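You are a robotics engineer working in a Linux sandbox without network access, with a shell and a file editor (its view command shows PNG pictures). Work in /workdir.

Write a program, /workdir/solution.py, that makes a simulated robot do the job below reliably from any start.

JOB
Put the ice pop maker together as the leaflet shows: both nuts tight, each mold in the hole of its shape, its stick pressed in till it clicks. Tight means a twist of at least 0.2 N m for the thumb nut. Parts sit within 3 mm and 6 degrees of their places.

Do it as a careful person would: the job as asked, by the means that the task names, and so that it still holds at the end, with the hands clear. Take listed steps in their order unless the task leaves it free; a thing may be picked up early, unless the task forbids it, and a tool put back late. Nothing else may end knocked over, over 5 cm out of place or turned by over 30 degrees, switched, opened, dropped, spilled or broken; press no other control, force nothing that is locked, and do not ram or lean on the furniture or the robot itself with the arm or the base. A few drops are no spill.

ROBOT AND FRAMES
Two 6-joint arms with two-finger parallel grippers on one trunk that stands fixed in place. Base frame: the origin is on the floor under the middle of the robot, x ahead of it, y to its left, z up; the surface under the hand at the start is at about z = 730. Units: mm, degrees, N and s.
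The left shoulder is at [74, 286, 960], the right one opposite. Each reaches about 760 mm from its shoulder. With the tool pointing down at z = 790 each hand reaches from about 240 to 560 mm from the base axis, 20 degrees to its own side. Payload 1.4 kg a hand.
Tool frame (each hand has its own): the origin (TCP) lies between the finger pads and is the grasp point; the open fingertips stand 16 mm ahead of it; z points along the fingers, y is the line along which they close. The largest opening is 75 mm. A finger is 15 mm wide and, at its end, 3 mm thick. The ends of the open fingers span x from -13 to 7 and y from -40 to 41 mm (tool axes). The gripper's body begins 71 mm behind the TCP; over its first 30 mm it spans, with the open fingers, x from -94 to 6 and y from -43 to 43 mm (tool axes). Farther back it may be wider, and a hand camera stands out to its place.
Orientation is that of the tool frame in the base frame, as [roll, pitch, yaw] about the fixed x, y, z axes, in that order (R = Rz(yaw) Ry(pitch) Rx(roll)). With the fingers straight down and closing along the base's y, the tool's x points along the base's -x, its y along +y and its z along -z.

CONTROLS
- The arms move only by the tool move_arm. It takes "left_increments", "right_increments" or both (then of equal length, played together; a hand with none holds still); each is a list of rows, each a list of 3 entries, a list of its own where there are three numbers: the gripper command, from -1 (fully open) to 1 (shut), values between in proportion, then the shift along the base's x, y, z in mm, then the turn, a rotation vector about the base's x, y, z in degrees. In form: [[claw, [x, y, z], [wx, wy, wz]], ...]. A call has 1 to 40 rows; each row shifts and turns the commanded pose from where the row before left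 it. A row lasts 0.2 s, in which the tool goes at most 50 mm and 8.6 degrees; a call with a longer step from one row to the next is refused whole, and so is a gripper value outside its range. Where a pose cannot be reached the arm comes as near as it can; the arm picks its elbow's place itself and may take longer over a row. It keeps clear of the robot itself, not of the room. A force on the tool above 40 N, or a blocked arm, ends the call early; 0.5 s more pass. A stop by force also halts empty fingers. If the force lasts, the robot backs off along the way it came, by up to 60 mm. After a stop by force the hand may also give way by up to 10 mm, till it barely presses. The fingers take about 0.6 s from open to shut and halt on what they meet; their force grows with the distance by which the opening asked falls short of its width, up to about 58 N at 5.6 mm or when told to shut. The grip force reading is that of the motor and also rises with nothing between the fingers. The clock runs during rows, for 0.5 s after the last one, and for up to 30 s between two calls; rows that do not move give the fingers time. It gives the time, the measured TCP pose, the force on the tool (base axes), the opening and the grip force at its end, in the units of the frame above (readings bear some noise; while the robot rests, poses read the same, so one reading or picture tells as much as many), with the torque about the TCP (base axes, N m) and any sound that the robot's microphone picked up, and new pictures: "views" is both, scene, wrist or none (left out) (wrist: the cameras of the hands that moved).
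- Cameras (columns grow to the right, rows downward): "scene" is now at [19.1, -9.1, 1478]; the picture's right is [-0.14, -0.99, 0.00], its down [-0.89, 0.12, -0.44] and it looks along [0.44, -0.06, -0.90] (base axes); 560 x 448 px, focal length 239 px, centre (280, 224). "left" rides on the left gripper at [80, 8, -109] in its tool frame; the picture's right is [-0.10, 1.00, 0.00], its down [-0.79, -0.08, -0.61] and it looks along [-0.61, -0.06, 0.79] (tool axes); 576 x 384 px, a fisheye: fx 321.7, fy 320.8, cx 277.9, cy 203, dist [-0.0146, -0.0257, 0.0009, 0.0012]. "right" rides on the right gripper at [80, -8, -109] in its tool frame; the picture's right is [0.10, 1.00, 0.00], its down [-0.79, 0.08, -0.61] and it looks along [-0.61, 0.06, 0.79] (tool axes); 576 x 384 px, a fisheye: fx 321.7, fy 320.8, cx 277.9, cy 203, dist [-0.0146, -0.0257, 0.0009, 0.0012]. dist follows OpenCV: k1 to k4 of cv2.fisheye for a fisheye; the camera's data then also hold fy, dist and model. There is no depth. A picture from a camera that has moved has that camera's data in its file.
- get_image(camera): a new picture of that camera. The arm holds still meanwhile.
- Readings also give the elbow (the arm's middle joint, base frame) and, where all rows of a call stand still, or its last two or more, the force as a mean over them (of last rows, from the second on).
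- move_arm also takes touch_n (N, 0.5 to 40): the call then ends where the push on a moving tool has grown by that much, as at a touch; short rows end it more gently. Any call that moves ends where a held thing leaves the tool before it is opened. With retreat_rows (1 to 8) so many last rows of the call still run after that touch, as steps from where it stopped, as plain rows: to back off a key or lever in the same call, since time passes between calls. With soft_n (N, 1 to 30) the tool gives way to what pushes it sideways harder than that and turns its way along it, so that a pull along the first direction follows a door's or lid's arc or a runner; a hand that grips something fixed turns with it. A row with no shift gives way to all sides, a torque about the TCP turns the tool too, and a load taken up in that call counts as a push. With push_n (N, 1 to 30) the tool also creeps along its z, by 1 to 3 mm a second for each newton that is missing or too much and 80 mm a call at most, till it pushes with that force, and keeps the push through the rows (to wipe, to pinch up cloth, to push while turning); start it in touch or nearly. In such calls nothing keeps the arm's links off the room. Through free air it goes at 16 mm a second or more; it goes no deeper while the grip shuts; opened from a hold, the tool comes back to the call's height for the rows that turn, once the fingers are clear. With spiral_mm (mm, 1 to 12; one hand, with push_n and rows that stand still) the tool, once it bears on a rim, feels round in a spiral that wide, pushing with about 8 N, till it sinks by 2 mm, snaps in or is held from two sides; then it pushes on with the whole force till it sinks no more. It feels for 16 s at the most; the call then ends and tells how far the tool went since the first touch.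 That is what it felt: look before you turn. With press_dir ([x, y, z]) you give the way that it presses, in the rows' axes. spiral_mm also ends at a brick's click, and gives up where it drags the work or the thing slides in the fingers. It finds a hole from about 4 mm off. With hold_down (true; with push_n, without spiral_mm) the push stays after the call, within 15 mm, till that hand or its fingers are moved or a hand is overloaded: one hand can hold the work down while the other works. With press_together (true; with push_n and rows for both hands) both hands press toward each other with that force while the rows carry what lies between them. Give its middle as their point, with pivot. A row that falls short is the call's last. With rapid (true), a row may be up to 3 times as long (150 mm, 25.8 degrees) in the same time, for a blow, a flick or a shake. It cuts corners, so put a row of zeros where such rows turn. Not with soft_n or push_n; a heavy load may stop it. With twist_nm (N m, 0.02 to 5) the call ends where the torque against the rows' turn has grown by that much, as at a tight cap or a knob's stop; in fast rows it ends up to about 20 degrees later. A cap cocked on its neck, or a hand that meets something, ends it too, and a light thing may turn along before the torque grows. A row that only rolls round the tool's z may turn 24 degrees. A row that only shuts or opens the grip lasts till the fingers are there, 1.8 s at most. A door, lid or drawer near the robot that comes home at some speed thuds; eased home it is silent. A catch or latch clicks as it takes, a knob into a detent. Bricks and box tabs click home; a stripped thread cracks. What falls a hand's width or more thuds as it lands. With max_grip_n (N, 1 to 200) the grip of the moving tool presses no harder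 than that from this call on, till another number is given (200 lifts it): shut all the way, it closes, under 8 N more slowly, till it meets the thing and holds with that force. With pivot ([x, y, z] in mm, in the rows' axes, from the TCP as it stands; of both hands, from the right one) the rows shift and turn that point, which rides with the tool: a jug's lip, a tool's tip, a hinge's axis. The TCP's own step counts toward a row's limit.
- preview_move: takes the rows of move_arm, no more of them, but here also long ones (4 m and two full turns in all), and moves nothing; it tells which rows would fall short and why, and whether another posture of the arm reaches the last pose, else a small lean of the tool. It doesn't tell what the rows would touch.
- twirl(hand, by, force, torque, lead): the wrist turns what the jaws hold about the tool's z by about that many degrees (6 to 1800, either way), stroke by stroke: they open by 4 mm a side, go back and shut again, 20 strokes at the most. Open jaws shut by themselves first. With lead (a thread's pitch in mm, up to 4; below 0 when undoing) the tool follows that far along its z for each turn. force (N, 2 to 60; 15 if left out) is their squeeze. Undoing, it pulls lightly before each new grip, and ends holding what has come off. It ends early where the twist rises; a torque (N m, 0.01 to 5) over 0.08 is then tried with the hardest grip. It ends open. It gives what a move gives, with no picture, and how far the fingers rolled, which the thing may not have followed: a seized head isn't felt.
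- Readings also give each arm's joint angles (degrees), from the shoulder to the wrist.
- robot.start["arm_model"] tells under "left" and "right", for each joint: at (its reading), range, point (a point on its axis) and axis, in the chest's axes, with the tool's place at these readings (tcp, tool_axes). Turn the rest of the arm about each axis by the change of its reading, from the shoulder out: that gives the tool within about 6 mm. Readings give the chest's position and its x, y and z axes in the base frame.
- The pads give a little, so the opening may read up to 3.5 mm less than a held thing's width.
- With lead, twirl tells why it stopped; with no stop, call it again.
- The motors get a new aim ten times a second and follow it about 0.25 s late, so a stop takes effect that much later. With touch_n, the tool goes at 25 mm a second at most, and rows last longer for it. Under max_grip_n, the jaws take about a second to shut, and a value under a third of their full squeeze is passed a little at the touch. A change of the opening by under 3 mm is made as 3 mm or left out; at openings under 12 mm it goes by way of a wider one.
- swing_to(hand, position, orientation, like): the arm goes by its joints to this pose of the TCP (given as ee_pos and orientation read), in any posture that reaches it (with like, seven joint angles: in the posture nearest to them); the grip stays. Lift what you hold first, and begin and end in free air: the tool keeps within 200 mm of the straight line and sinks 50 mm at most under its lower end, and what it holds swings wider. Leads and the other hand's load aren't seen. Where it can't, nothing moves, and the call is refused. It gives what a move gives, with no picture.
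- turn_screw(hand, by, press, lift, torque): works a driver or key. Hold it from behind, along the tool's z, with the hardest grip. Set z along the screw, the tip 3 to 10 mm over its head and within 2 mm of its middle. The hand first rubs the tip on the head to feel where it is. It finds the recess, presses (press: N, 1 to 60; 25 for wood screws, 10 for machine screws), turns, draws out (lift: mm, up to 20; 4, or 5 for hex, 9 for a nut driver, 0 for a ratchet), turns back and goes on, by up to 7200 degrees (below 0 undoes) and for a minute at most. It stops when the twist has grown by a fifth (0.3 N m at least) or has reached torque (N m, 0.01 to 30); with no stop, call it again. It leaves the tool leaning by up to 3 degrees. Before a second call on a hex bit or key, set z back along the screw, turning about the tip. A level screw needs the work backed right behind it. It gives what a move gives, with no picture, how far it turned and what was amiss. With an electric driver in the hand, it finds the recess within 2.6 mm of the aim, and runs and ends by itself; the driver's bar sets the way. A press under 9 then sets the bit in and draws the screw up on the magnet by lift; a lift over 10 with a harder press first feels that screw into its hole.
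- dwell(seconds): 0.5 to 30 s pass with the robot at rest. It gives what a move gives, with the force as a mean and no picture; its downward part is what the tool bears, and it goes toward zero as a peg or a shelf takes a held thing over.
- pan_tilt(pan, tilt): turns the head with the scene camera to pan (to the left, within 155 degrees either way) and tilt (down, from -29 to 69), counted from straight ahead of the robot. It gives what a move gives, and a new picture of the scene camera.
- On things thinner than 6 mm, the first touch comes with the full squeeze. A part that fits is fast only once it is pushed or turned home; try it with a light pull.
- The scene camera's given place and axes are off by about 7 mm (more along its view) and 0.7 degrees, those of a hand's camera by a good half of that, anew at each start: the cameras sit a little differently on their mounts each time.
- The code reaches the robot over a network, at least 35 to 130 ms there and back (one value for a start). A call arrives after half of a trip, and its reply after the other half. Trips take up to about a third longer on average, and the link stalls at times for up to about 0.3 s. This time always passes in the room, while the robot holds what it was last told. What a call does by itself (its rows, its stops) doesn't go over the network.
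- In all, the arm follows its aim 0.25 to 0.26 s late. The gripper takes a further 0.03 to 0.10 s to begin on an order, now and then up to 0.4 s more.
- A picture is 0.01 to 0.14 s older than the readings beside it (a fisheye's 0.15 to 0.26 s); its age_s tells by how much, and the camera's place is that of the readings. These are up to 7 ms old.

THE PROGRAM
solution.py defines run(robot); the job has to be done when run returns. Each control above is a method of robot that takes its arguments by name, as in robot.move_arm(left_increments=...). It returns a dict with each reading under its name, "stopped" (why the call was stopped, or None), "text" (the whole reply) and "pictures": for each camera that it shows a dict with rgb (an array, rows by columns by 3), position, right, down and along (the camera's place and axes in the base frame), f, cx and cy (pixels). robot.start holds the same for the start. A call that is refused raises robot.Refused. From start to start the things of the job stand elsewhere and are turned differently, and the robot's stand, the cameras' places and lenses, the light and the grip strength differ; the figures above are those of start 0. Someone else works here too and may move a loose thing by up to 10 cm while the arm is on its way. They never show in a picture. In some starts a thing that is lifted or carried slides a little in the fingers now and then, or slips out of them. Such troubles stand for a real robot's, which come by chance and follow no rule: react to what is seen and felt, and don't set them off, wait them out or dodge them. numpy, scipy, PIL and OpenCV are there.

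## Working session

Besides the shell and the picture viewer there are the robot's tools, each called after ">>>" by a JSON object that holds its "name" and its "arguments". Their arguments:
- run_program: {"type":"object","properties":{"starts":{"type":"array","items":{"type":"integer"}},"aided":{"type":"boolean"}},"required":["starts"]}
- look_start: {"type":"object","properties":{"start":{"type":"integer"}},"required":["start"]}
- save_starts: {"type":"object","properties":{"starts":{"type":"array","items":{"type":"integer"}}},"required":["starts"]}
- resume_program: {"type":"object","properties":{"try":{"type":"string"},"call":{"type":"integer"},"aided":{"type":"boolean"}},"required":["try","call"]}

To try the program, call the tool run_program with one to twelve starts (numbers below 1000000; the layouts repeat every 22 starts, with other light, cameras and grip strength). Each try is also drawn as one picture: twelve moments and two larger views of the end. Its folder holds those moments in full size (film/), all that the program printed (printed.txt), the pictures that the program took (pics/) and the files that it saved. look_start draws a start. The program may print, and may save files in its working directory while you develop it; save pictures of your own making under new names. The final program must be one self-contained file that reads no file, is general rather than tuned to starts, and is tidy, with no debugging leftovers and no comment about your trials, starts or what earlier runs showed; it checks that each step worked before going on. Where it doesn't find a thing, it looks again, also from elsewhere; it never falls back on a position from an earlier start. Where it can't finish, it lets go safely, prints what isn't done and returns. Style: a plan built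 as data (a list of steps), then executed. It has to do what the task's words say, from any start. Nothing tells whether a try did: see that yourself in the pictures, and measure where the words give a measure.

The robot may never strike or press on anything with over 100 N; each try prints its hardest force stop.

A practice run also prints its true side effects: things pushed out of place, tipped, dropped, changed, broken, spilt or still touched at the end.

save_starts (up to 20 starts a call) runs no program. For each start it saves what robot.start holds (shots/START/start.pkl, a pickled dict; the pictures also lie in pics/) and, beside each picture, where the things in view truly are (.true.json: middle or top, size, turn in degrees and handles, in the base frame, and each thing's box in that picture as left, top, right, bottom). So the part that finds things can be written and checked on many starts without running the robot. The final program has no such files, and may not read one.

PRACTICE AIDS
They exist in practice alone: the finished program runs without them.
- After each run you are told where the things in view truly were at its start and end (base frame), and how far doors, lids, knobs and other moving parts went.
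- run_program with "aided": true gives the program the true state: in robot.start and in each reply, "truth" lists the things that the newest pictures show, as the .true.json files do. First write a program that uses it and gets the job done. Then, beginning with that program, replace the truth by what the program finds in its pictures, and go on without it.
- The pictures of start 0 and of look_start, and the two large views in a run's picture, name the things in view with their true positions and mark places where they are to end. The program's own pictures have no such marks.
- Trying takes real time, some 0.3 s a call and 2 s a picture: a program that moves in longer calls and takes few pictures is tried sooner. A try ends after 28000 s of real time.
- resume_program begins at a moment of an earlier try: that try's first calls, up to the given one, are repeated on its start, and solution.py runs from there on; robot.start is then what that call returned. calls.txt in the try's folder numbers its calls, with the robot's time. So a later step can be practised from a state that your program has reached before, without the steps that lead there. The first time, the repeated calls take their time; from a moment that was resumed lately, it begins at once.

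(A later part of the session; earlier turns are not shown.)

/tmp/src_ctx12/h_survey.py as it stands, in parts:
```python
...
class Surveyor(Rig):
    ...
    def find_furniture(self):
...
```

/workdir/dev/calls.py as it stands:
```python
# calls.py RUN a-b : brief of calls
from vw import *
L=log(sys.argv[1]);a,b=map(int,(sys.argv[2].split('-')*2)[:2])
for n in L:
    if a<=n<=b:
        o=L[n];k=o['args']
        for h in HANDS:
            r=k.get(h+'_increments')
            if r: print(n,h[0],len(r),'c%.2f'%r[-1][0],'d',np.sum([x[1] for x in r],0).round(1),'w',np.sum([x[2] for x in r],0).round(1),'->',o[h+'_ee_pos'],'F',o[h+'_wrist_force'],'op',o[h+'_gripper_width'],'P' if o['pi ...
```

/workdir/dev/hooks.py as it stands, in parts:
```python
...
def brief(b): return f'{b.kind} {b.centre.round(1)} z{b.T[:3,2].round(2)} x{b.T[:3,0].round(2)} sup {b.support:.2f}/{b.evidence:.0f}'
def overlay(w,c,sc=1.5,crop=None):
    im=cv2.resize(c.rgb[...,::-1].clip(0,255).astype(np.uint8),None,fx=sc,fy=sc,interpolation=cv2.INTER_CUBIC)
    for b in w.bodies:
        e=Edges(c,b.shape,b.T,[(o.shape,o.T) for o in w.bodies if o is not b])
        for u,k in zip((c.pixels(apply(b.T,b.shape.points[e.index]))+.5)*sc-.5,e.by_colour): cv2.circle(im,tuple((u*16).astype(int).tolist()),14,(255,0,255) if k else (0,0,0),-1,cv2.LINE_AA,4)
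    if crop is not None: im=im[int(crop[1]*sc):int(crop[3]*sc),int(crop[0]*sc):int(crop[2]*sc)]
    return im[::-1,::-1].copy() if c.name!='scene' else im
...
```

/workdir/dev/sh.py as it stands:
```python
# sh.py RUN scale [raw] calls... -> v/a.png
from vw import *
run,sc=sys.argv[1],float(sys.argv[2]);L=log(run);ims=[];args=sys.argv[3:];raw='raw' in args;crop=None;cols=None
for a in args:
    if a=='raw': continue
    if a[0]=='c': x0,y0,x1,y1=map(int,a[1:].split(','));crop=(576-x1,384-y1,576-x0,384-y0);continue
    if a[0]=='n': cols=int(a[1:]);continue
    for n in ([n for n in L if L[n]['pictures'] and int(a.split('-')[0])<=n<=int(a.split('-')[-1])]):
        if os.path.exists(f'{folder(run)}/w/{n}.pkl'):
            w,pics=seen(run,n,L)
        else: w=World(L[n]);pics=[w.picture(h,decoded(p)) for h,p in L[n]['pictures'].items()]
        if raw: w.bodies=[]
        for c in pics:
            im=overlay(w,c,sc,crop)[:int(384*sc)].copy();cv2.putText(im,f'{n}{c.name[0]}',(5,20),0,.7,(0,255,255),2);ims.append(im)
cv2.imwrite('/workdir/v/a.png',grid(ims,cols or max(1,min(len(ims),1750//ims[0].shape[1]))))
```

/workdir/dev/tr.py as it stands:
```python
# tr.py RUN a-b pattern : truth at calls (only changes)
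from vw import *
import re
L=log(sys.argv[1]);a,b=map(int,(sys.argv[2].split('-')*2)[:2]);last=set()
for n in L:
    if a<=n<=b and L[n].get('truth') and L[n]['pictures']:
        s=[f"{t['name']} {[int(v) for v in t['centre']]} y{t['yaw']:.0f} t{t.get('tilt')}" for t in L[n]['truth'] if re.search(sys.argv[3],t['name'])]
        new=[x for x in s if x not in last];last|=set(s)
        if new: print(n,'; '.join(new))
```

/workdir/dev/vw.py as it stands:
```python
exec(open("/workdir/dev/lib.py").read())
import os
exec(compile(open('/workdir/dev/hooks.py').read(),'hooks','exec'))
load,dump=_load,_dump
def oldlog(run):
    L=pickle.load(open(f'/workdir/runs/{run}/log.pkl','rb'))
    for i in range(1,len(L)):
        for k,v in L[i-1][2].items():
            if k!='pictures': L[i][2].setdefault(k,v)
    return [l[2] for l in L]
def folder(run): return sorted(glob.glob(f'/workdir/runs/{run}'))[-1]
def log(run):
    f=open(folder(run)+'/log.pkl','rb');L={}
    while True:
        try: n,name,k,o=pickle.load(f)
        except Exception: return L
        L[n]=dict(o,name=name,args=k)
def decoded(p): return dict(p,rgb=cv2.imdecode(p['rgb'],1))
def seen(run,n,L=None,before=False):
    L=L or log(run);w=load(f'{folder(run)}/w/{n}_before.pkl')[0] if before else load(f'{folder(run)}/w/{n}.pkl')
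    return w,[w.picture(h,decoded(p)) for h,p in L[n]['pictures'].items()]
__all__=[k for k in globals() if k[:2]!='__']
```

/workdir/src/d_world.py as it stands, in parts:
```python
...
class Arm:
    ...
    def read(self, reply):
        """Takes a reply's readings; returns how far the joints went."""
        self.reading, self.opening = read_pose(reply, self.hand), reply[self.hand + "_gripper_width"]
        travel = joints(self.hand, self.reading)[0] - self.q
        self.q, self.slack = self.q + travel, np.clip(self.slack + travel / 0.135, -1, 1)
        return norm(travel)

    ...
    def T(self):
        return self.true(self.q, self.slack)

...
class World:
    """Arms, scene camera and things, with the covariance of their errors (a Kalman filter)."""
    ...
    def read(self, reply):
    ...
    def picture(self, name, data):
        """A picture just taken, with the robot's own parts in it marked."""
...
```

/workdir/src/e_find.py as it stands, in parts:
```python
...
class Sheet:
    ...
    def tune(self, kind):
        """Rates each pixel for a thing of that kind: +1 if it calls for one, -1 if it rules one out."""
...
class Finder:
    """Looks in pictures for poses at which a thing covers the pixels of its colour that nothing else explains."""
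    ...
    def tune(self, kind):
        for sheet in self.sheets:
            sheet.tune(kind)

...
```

View /workdir/v/a.png

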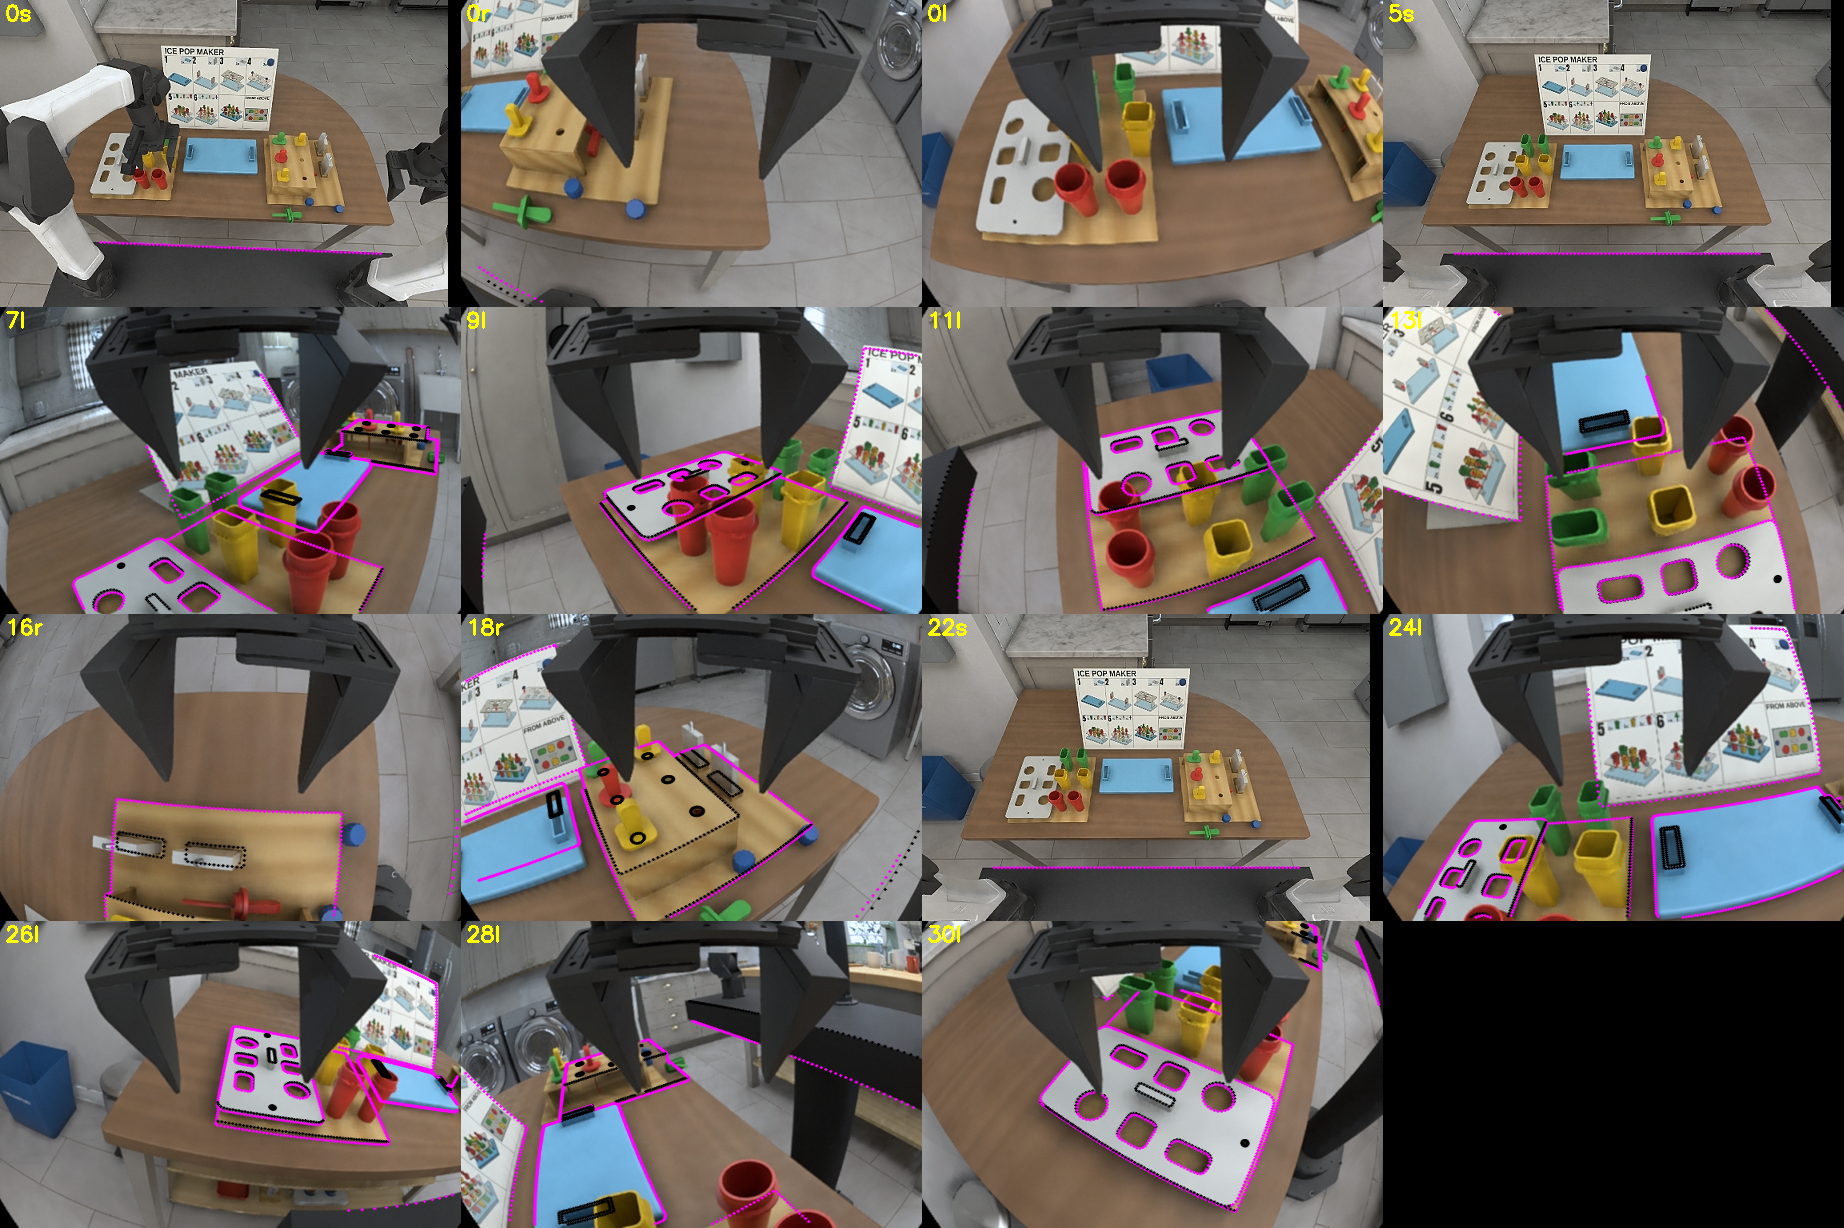

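```bash
cd /workdir/dev; export OMP_NUM_THREADS=1 OPENBLAS_NUM_THREADS=1; cat > t93.py <<'EOF'
from vw import *
def first(run):
    f=open(folder(run)+'/log.pkl','rb');L={}
    for _ in range(8):
        n,name,k,o=pickle.load(f);L[n]=o
    w=World(L[0]);n=[n for n in L if n and 'scene' in L[n]['pictures']][0]
    for k in range(1,n+1): w.read(L[k])
    return w,w.picture('scene',decoded(L[n]['pictures']['scene'])),L
if __name__=='__main__':
    w,p,L=first(sys.argv[1]);print([ (t['name'],t['centre']) for t in L[0]['truth'][:4]])
    j=object.__new__(Job);j.world=w;j.overview=lambda:p;j.robot=type('R',(),dict(n=0))
    fit=w.fit
    def f2(*a,**k): print([(b.kind,b.T[:3,3].round()) for b in w.bodies]);ims.append(overlay(w,p,4,(40,130,520,340)));fit(*a,**k)
    ims=[];w.fit=f2;j.find_furniture();print([brief(b) for b in w.bodies],w.scene)
    ims.append(overlay(w,p,4,(40,130,520,340)))
    f=Finder(w,[p],w.bodies[2:]);f.tune('rack');r=f.sheets[0].layers[...,0]
    ims[0]=np.dstack([cv2.resize(((r+1)*127).astype(np.uint8)[130:340,40:520],None,fx=4,fy=4)]*3)
    cv2.imwrite('/workdir/v/a.png',np.vstack(ims))
EOF
python3 t93.py 038_start33; sed -n 1,101p ../src/b_things.py
```

```text
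[('freezer base', [540.0, 35.0, 747.0]), ('end stand', [490.0, -350.0, 782.0]), ('end stand', [585.0, -350.0, 782.0]), ('mold plate', [490.0, 410.0, 761.0])]
[('platform', array([0., 0., 0.])), ('base', array([532.,  38., 730.])), ('rack', array([ 449., -265.,  730.])), ('board', array([481., 341., 730.])), ('plate', array([487., 406., 750.])), ('leaflet', array([676.,  65., 730.]))]
['platform [ 40.8  -0.  826.3] z[-0.  0.  1.] x[1. 0. 0.] sup 0.95/77', 'base [539.3  37.5 747.5] z[0. 0. 1.] x[-0.01  1.   -0.  ] sup 0.88/109', 'rack [ 444.6 -267.4  765.7] z[-0. -0.  1.] x[1.   0.01 0.  ] sup 0.49/217', 'board [487.7 346.6 740. ] z[0. 0. 1.] x[ 1.  0. -0.] sup 0.89/93', 'plate [488.5 412.9 760.2] z[ 0. -0.  1.] x[ 1. -0. -0.] sup 0.82/173', 'leaflet [756.4  53.4 861. ] z[-0. -0.  1.] x[ 1. -0.  0.] sup 0.88/105'] [-1.67  0.66 -8.97  0.13  0.07  0.11]
# ------------------------------------------------------------------ the things and the robot

TABLE = 730.0
FORMS = {"round": ("red", 40, 40, 20), "square": ("yellow", 36, 36, 8), "flat": ("green", 48, 26, 8)}
HOLES = [(form, side * np.array([x, 43.0, 0])) for form, x in (("round", 66), ("square", 0), ("flat", -66))
         for side in (1, -1)]
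STUD_X, SOCKET_FLOOR, SOCKET_TOP, STAND_TOP, STUD_TOP, PLATE_TOP = 118.0, 20.0, 35.0, 71.0, 88.0, 5.0
COLLAR, MOLD_TOP, PLUG, CAP, STICK_TOP, NUT_TOP = 72.2, 89.0, 55.4, 62.4, 108.0, 18.5
BOARD_TOP, RACK_TOP = 8.0, 71.4
RACK_HOLES = [np.array([x, y, RACK_TOP]) for x in (-75, 0, 75) for y in (15, 90)]


def section(form, grown, z, centre=(0, 0)):
    length, width, radius = FORMS[form][1:]
    return ring(length + 2 * grown, width + 2 * grown, radius + grown, z, centre)


def loft(form, *levels):
    return np.vstack([section(form, grown, z) for grown, z in levels])


def mold_shape(form):
    solids = [loft(form, (-4.6, 0), (0, COLLAR)), loft(form, (0, COLLAR), (0, MOLD_TOP)),
              loft(form, (4, COLLAR), (4, COLLAR + 2.7))]
    return Shape(FORMS[form][0], solids, rims=[section(form, -2.1, MOLD_TOP)])


def stick_shape(form):
    outline = [(7.6, CAP + 4)] + [(2.8 + 7.8 * math.cos(a), 99.9 + 7.8 * math.sin(a))
                                  for a in np.linspace(0, math.pi / 2, 5)]
    handle = np.vstack([block((-x, x), (-5.5, 5.5), (z,)) for x, z in outline])
    plug = loft(form, (-4.7, PLUG), (-3, PLUG + 2.5), (-3, CAP))
    return Shape(FORMS[form][0], [slab(10, 3, 0, PLUG), plug, loft(form, (2, CAP), (2, CAP + 4)), handle])


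def plate_shape():
    return Shape("white", [slab(272, 154, 0, PLATE_TOP, 12), slab(47, 11, PLATE_TOP, 22.5)],
                 rims=[ring(6.8, 6.8, 3.4, PLATE_TOP, (x, 0)) for x in (STUD_X, -STUD_X)],
                 holes=[section(form, 0.5, PLATE_TOP, at) for form, at in HOLES], step=4)


def base_shape():
    body = [ring(280 - 2 * inset, 160 - 2 * inset, max(7 - inset, 0.5), z)
            for inset, low in ((0, 9), (1.2, 4.5), (4.5, 1.2), (9, 0)) for z in (low, 22.5 - low)]
    sockets = [(x, 0) for x in (STUD_X, -STUD_X)]
    return Shape("sky", [np.vstack(body)] + [slab(21, 65, 22.5, SOCKET_TOP, 0, at) for at in sockets],
                 rims=[ring(14, 58, 0, SOCKET_TOP, at) for at in sockets])


def rack_shape():
    solids = [slab(288.5, 269, 0, BOARD_TOP), block((-110, 110), (-20, 125), (RACK_TOP - 4.5, RACK_TOP))]
    solids += [block((102 * end, 110 * end), (-20, 125), (BOARD_TOP, RACK_TOP - 4.5)) for end in (1, -1)]
    solids += [slab(66.8, 22.5, BOARD_TOP, 20.4, 0, (x, -80)) for x in (0, 95)]
    return Shape("wood", solids, rims=[ring(14.6, 14.6, 7.3, RACK_TOP, at) for at in RACK_HOLES], step=5)


SHAPES = {
    "base": base_shape(),
    "plate": plate_shape(),
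    "rack": rack_shape(),
    "board": Shape("wood", [slab(288.5, 278.5, 0, BOARD_TOP)]
                   + [slab(10, 120, BOARD_TOP, 20, 0, (x, 65)) for x in (100, -100)], step=5),
    "leaflet": Shape("white", [np.vstack([block((0, 4), (-210, 210), (2,)), block((157, 161), (-210, 210), (260,))])],
                     step=10),
    "platform": Shape("dark", [block((-80, 162), (-432, 432), (794, 859))], step=10,
                      fitted=lambda points: (points[:, 0] > 161) & (abs(points[:, 1]) < 400)),
    "stand": Shape("white", [slab(12.1, 56, 0, STAND_TOP), slab(5, 5, STAND_TOP, STUD_TOP, 2.5)]),
    "nut": Shape("blue", [slab(25, 25, 0, NUT_TOP, 12.5)]),
    **{form + " mold": mold_shape(form) for form in FORMS},
    **{form + " stick": stick_shape(form) for form in FORMS},
}
FIXTURES = ("leaflet", "platform")
PARTS = [kind for kind in SHAPES if kind not in ("base", "rack", "board", "plate", *FIXTURES)]
SHAPES["assembly"] = Shape("white", [slab(272, 154, 22, 96, 12), slab(184, 130, 96, 158, 12)], step=8)


def finger_shape(side):
    """A finger in the tool's frame, its pad in the plane y = 0."""
    levels = [block(xs, (side * inner, side * outer), (z,)) for z, xs, inner, outer in (
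        (15.5, (-4.5, 5.8), 0, 2.6), (12.5, (-8.5, 5.9), 0, 3.3), (-7.6, (-23, 5.1), 0, 7.2),
        (-33, (-53.2, 7), 3.1, 14.8), (-47, (-85, 7.5), 4, 21), (-66, (-94, 8), 4, 23))]
    return Shape("dark", [np.vstack(pair) for pair in zip(levels, levels[1:])], step=1.5)


ARM_BALL, UPPER_BALLS = 44.0, 10
FINGERS = {side: finger_shape(side) for side in (1, -1)}
PALM = Shape("dark", [block((-94, 6), (-44, 44), (-84, -58)), block((-94, -74), (-20, 20), (-106, -84)),
                      slab(60, 60, -170, -84, 30, (-44, 0))], step=8)
CAMERA = Shape("dark", [block((62, 96), (-25, 25), (-134, -99)), block((-20, 62), (-16, 16), (-128, -108))], step=8)
MAST = Shape("dark", [slab(80, 80, 860, 1500, 40, (-26, 0))], step=50)


def arm_balls(hand, q):
    """The centres of balls that fill an arm, each of radius ARM_BALL."""
    _, points, axes = links(hand, q)
    foot, shoulder, elbow, bend, wrist, _ = np.moveaxis(points, -2, 0)
    along = unit(bend - elbow)
    knuckle = elbow + 58 * np.cross(along, axes[..., 1, :]) + 14 * along
    spans = ((foot - 60 * Z, shoulder, 2), (shoulder, elbow, 8), (elbow, knuckle, 2), (knuckle, bend, 8),
             (bend, wrist, 3), (wrist, wrist + 45 * SIDE[hand] * axes[..., 4, :], 2))
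    return np.concatenate([np.linspace(a, b, count, axis=-2) for a, b, count in spans], -2)
```

View /workdir/v/a.png

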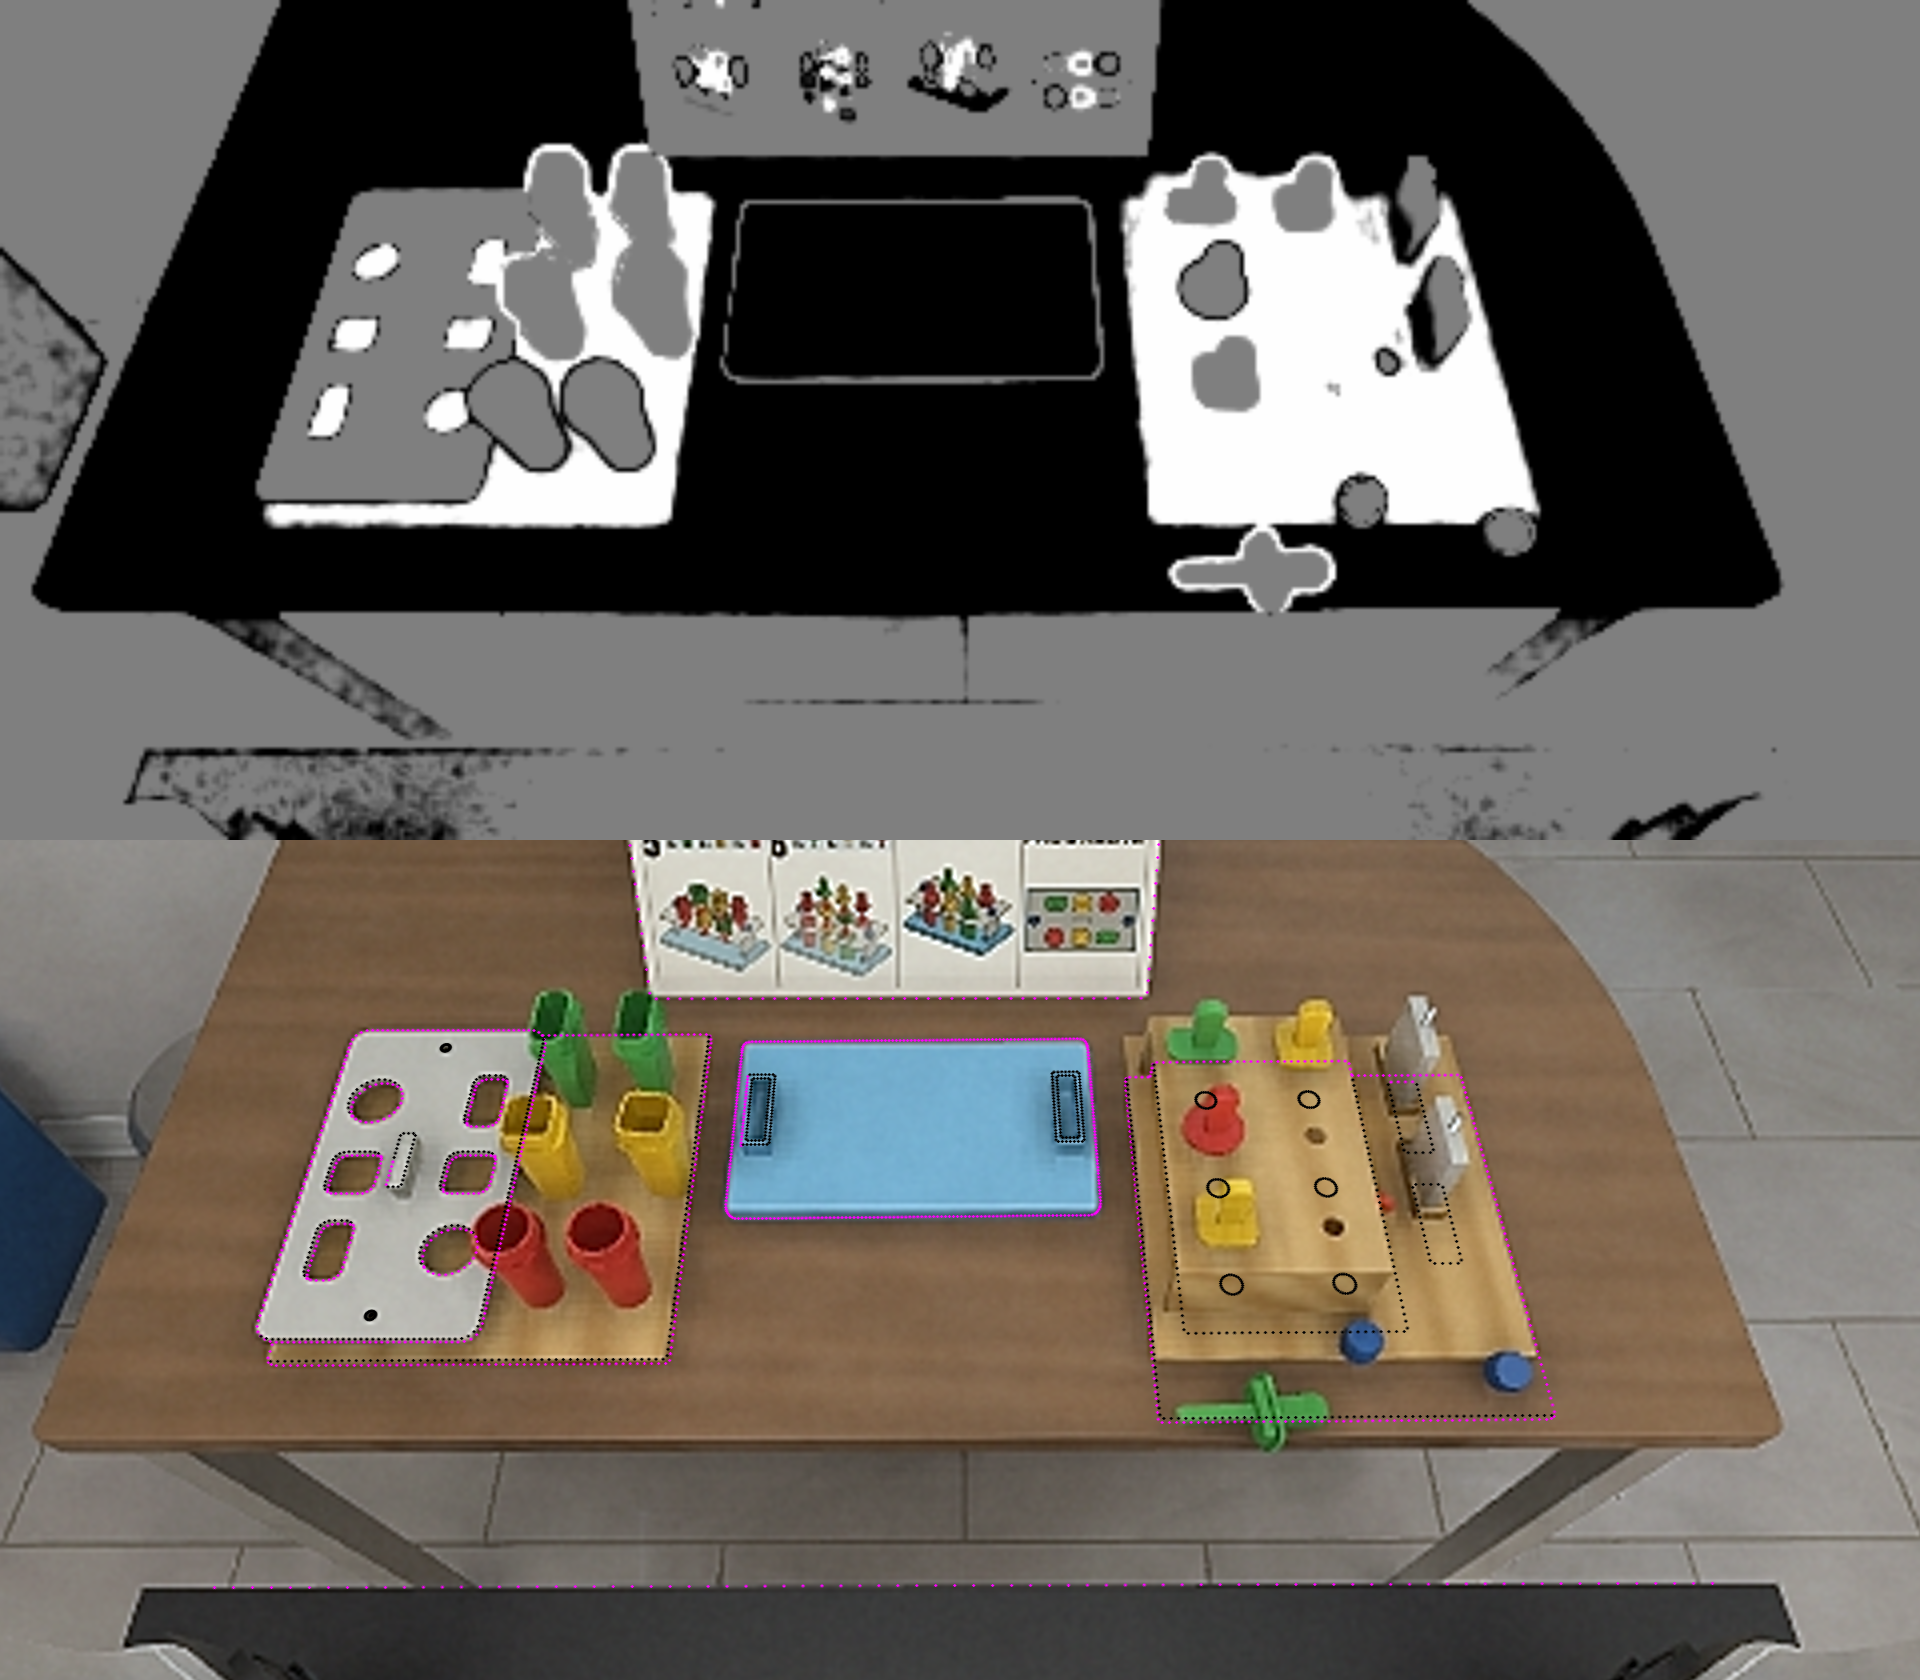

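```bash
cd /workdir/dev; export OMP_NUM_THREADS=1 OPENBLAS_NUM_THREADS=1; python3 tr.py 038_start27 150-566 "nut" | cut -c1-150 | head -50; python3 calls.py 038_start27 205-220 | cut -c1-140; python3 sh.py 038_start27 2 c170,100,410,290 n4 205-217 230-290 355-416
```

```text
192 thumb nut [440, -133, 834] y108 t0; thumb nut [239, -371, 745] y-49 t33
205 thumb nut [440, -133, 834] y97 t0
214 thumb nut [239, -369, 746] y-50 t23
217 thumb nut [240, -370, 771] y-50 t22
224 thumb nut [265, -342, 753] y61 t110
242 thumb nut [265, -341, 755] y70 t96
256 thumb nut [260, -370, 818] y69 t96
258 thumb nut [394, 120, 962] y94 t138
270 thumb nut [394, 120, 962] y92 t135
272 thumb nut [441, 105, 862] y129 t178
284 thumb nut [440, -133, 834] y96 t0; thumb nut [439, 103, 853] y129 t178
296 thumb nut [439, 102, 853] y129 t172
310 thumb nut [440, 103, 854] y129 t171
324 thumb nut [440, 104, 853] y130 t172
336 thumb nut [440, 104, 851] y130 t172
349 thumb nut [338, 366, 775] y114 t172
355 thumb nut [334, 365, 747] y115 t180
369 thumb nut [335, 366, 772] y115 t179
371 thumb nut [445, -34, 918] y118 t130
383 thumb nut [445, -35, 918] y115 t137
385 thumb nut [444, -87, 867] y-123 t90
391 thumb nut [443, -78, 838] y-125 t88
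400 thumb nut [446, -76, 867] y-127 t88
402 thumb nut [330, 76, 959] y77 t66
414 thumb nut [331, 77, 958] y77 t67
416 thumb nut [438, 102, 859] y-58 t1
427 thumb nut [440, 102, 854] y-58 t1
444 thumb nut [441, 102, 856] y-58 t1
457 thumb nut [441, 101, 855] y-58 t2
472 thumb nut [441, 101, 853] y-58 t2
485 thumb nut [441, 101, 855] y-59 t2
499 thumb nut [443, 98, 861] y-58 t1
516 thumb nut [441, 101, 854] y-58 t2
548 thumb nut [440, -134, 834] y97 t0; thumb nut [433, 143, 743] y9 t158
205 r 1 c0.02 d [0. 0. 0.] w [0. 0. 0.] -> [438.7, -141.7, 897.7] F [1.0, 0.0, -0.1] op 36.5 P  
206 r 20 c-0.33 d [-193.3 -229.2  -86. ] w [ -2.5   9.2 -82.2] -> [248.1, -372.3, 817.9] F [1.2, 0.5, 1.6] op 49.7   
207 r 1 c-0.33 d [0. 0. 0.] w [0. 0. 0.] -> [247.9, -372.0, 817.9] F [0.4, -0.1, 0.3] op 49.7 P  
208 r 4 c-0.33 d [ -5.6   4.6 -25.2] w [-0.9  1.1  1.7] -> [241.7, -366.9, 792.1] F [-0.3, -0.2, -0.2] op 49.7   
209 r 2 c-0.33 d [ 0.  -0.4 -5.6] w [-0.5 -0.   0.2] -> [241.0, -367.4, 786.1] F [0.4, -0.3, -0.6] op 49.7   
210 r 7 c-0.33 d [ -3.5   3.8 -25.5] w [ 0.6 -0.2 -0.2] -> [237.7, -364.7, 761.4] F [0.3, -0.2, 1.0] op 49.7   
211 r 2 c-0.33 d [ 1.9 -0.8  0.8] w [ 0.2 -0.2 -0.5] -> [238.5, -364.8, 760.7] F [-1.3, 0.4, 0.2] op 49.7   
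212 r 2 c1.00 d [0. 0. 0.] w [0. 0. 0.] -> [239.2, -364.7, 761.4] F [-0.1, -1.0, 2.2] op 27.9   
213 r 1 c1.00 d [-0.  -0.8  0.7] w [-0.1  0.1  0.6] -> [238.8, -365.4, 762.3] F [1.8, -0.9, 0.6] op 27.4   
214 r 1 c1.00 d [0. 0. 0.] w [0. 0. 0.] -> [238.8, -365.1, 762.3] F [-0.3, -0.9, 1.0] op 27.4 P  
215 r 2 c1.00 d [ 1.4 -0.4  8.9] w [-0.1 -0.2  0. ] -> [239.0, -365.2, 767.9] F [0.5, 0.4, -1.2] op 26.8   
216 r 3 c1.00 d [ 0.9  0.4 20.2] w [-0.  -0.1  0.1] -> [240.2, -365.5, 787.6] F [-0.1, -0.8, -1.0] op 26.8   
217 r 1 c1.00 d [0. 0. 0.] w [0. 0. 0.] -> [240.2, -365.5, 787.6] F [0.4, -0.4, -1.4] op 26.8 P  
218 r 38 c1.00 d [201.6 416.2  78.6] w [-31.1  -3.7 186.2] -> [248.3, -370.6, 882.7] F [-1.3, 0.6, 0.7] op 0.0   stopped in row 6 (right han
219 r 1 c1.00 d [0. 0. 0.] w [0. 0. 0.] -> [248.2, -370.9, 882.7] F [0.0, 0.4, 0.0] op 0.0   
220 r 2 c0.63 d [0. 0. 0.] w [0. 0. 0.] -> [248.3, -370.7, 882.7] F [0.9, -0.3, -0.3] op 14.0   
```

View /workdir/v/a.png

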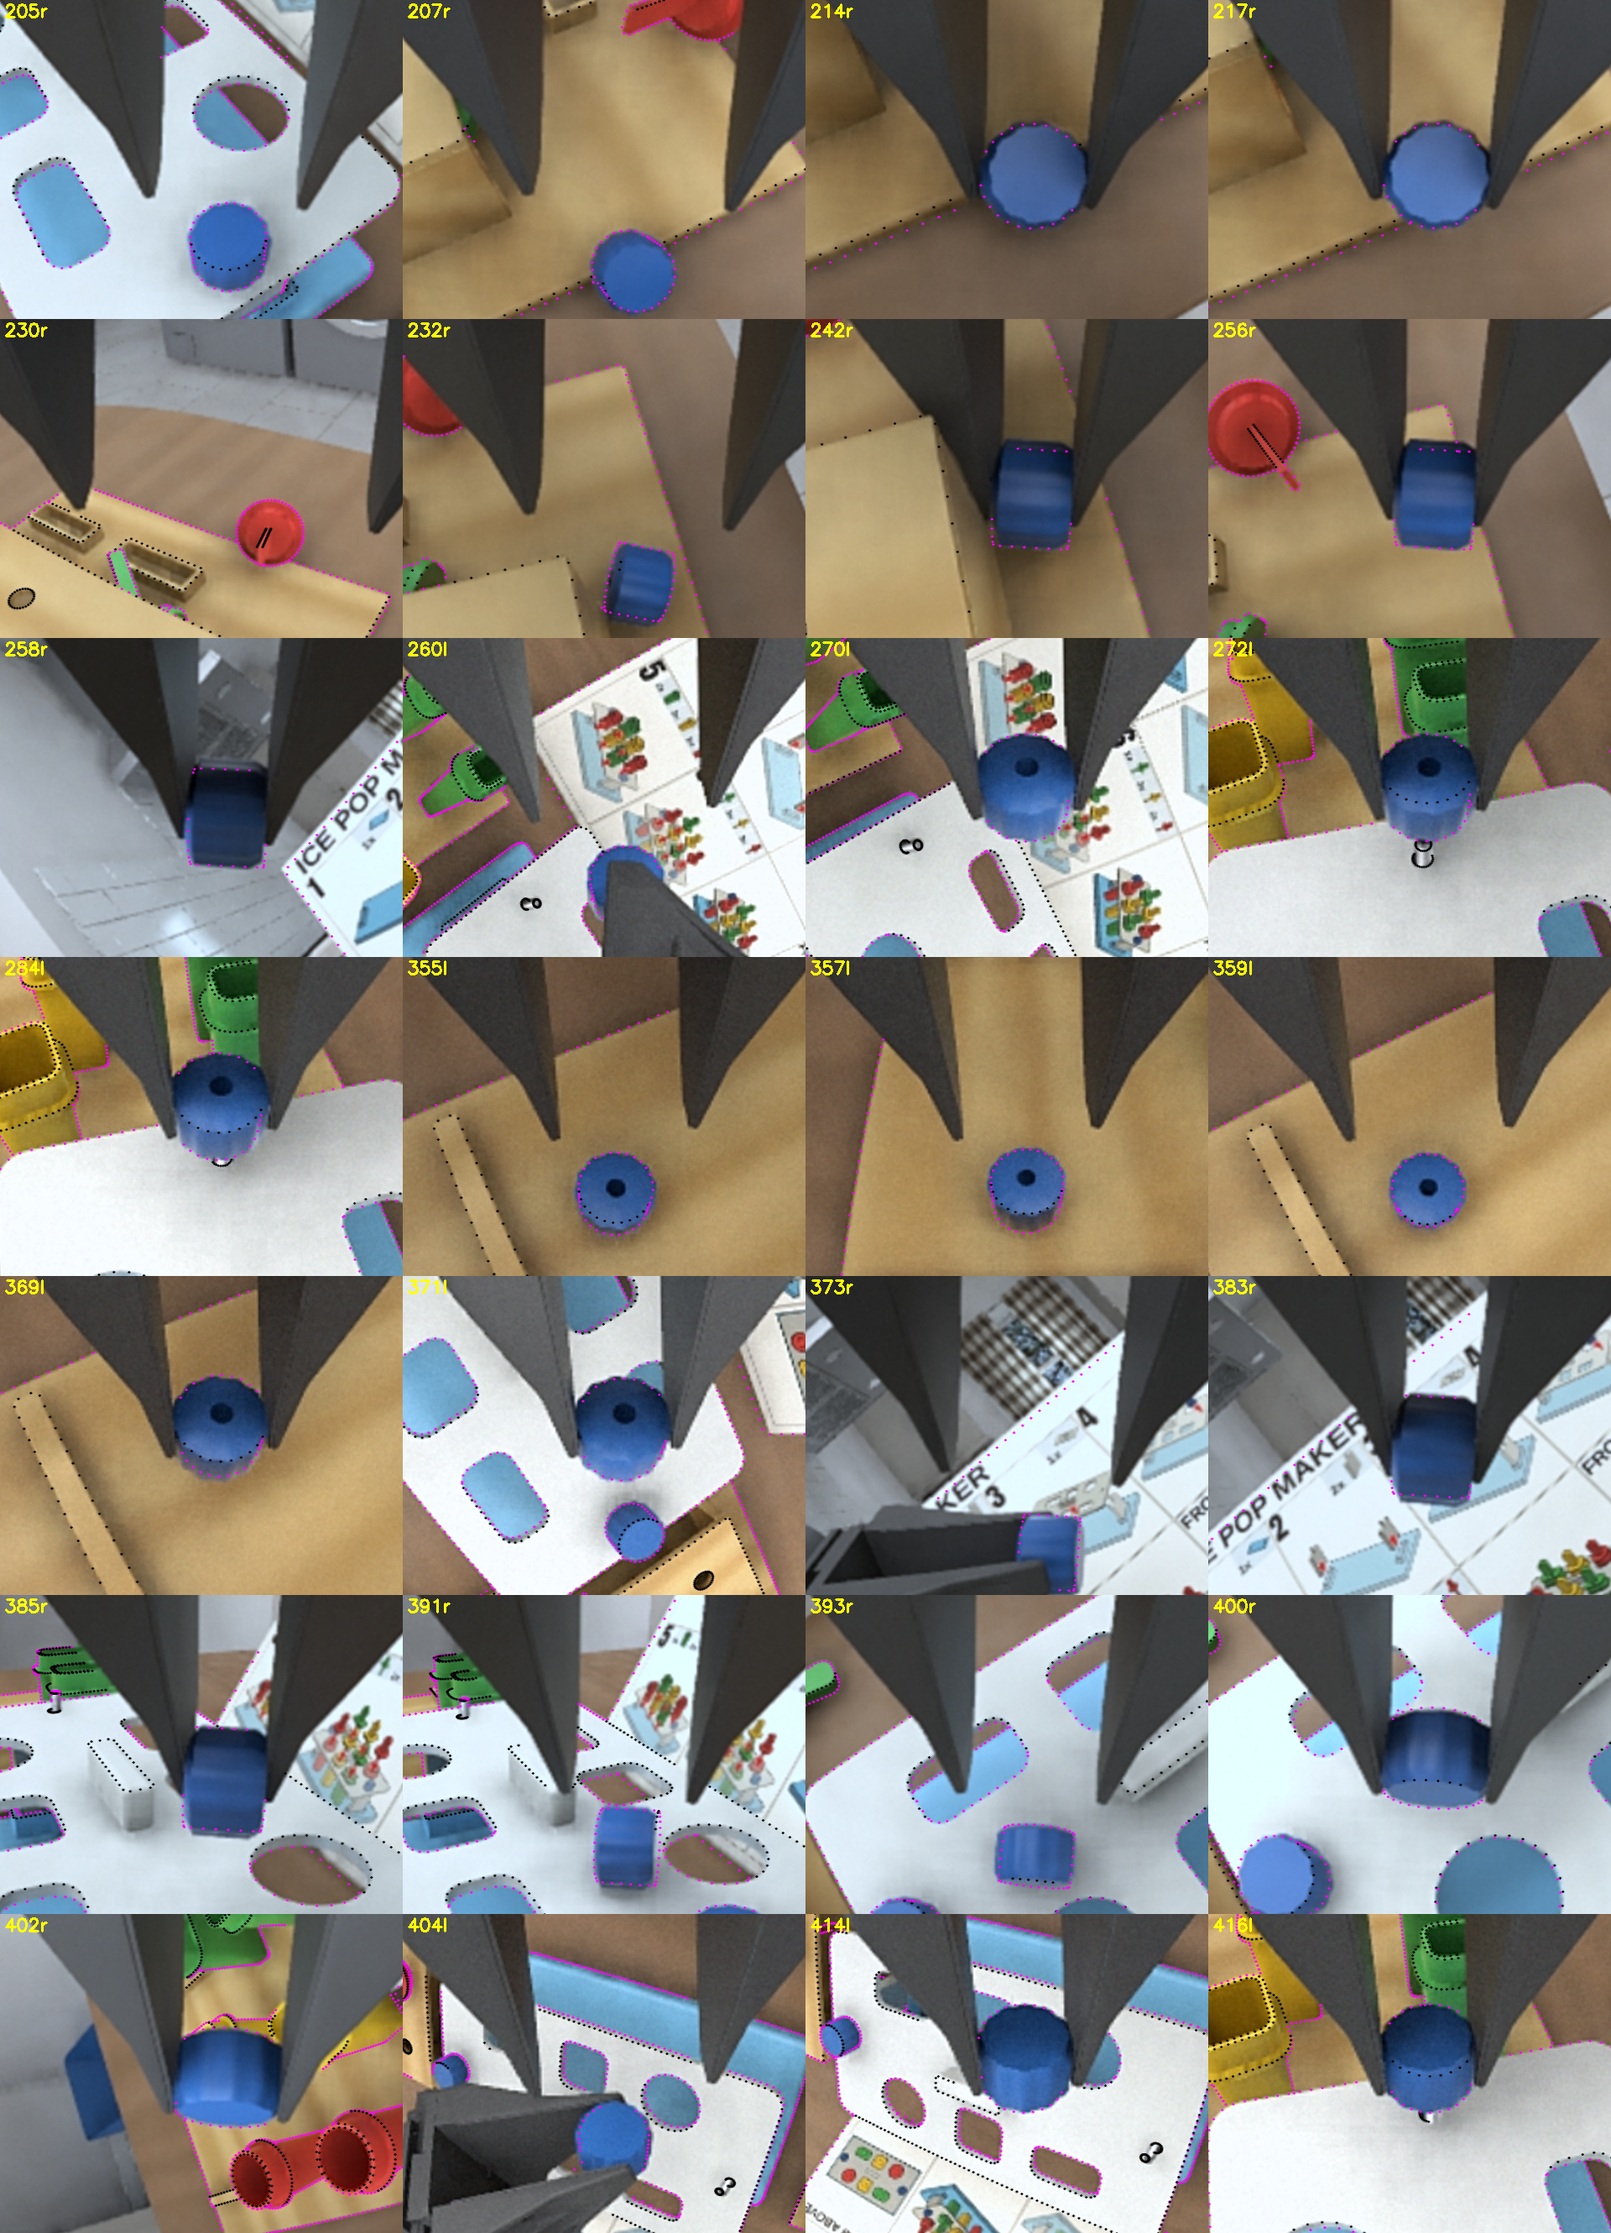

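```bash
cd /workdir; wc -l src/*.py; ls runs | tail -15; df -h /workdir | tail -1; free -m
```

```text
   156 src/a_geom.py
   147 src/b_shapes.py
   101 src/b_things.py
   174 src/c_camera.py
   457 src/d_world.py
   186 src/e_find.py
   127 src/f_space.py
   204 src/g_rig.py
   169 src/h_survey.py
   120 src/i_grasps.py
   364 src/j_planner.py
    79 src/k_seats.py
   297 src/l_handling.py
   236 src/m_fitting.py
   178 src/n_job.py
     8 src/o_run.py
  3003 total
036_start67
036_start69
037_start41
037_start67
037_start69
038_start24
038_start26
038_start27
038_start28
038_start29
038_start30
038_start32
038_start33
038_start40
038_start42
/dev/vda        252G  9.7G   72G  12% /
               total        used        free      shared  buff/cache   available
Mem:            3984         380        2961          13         905        3604
Swap:              0           0           0
```

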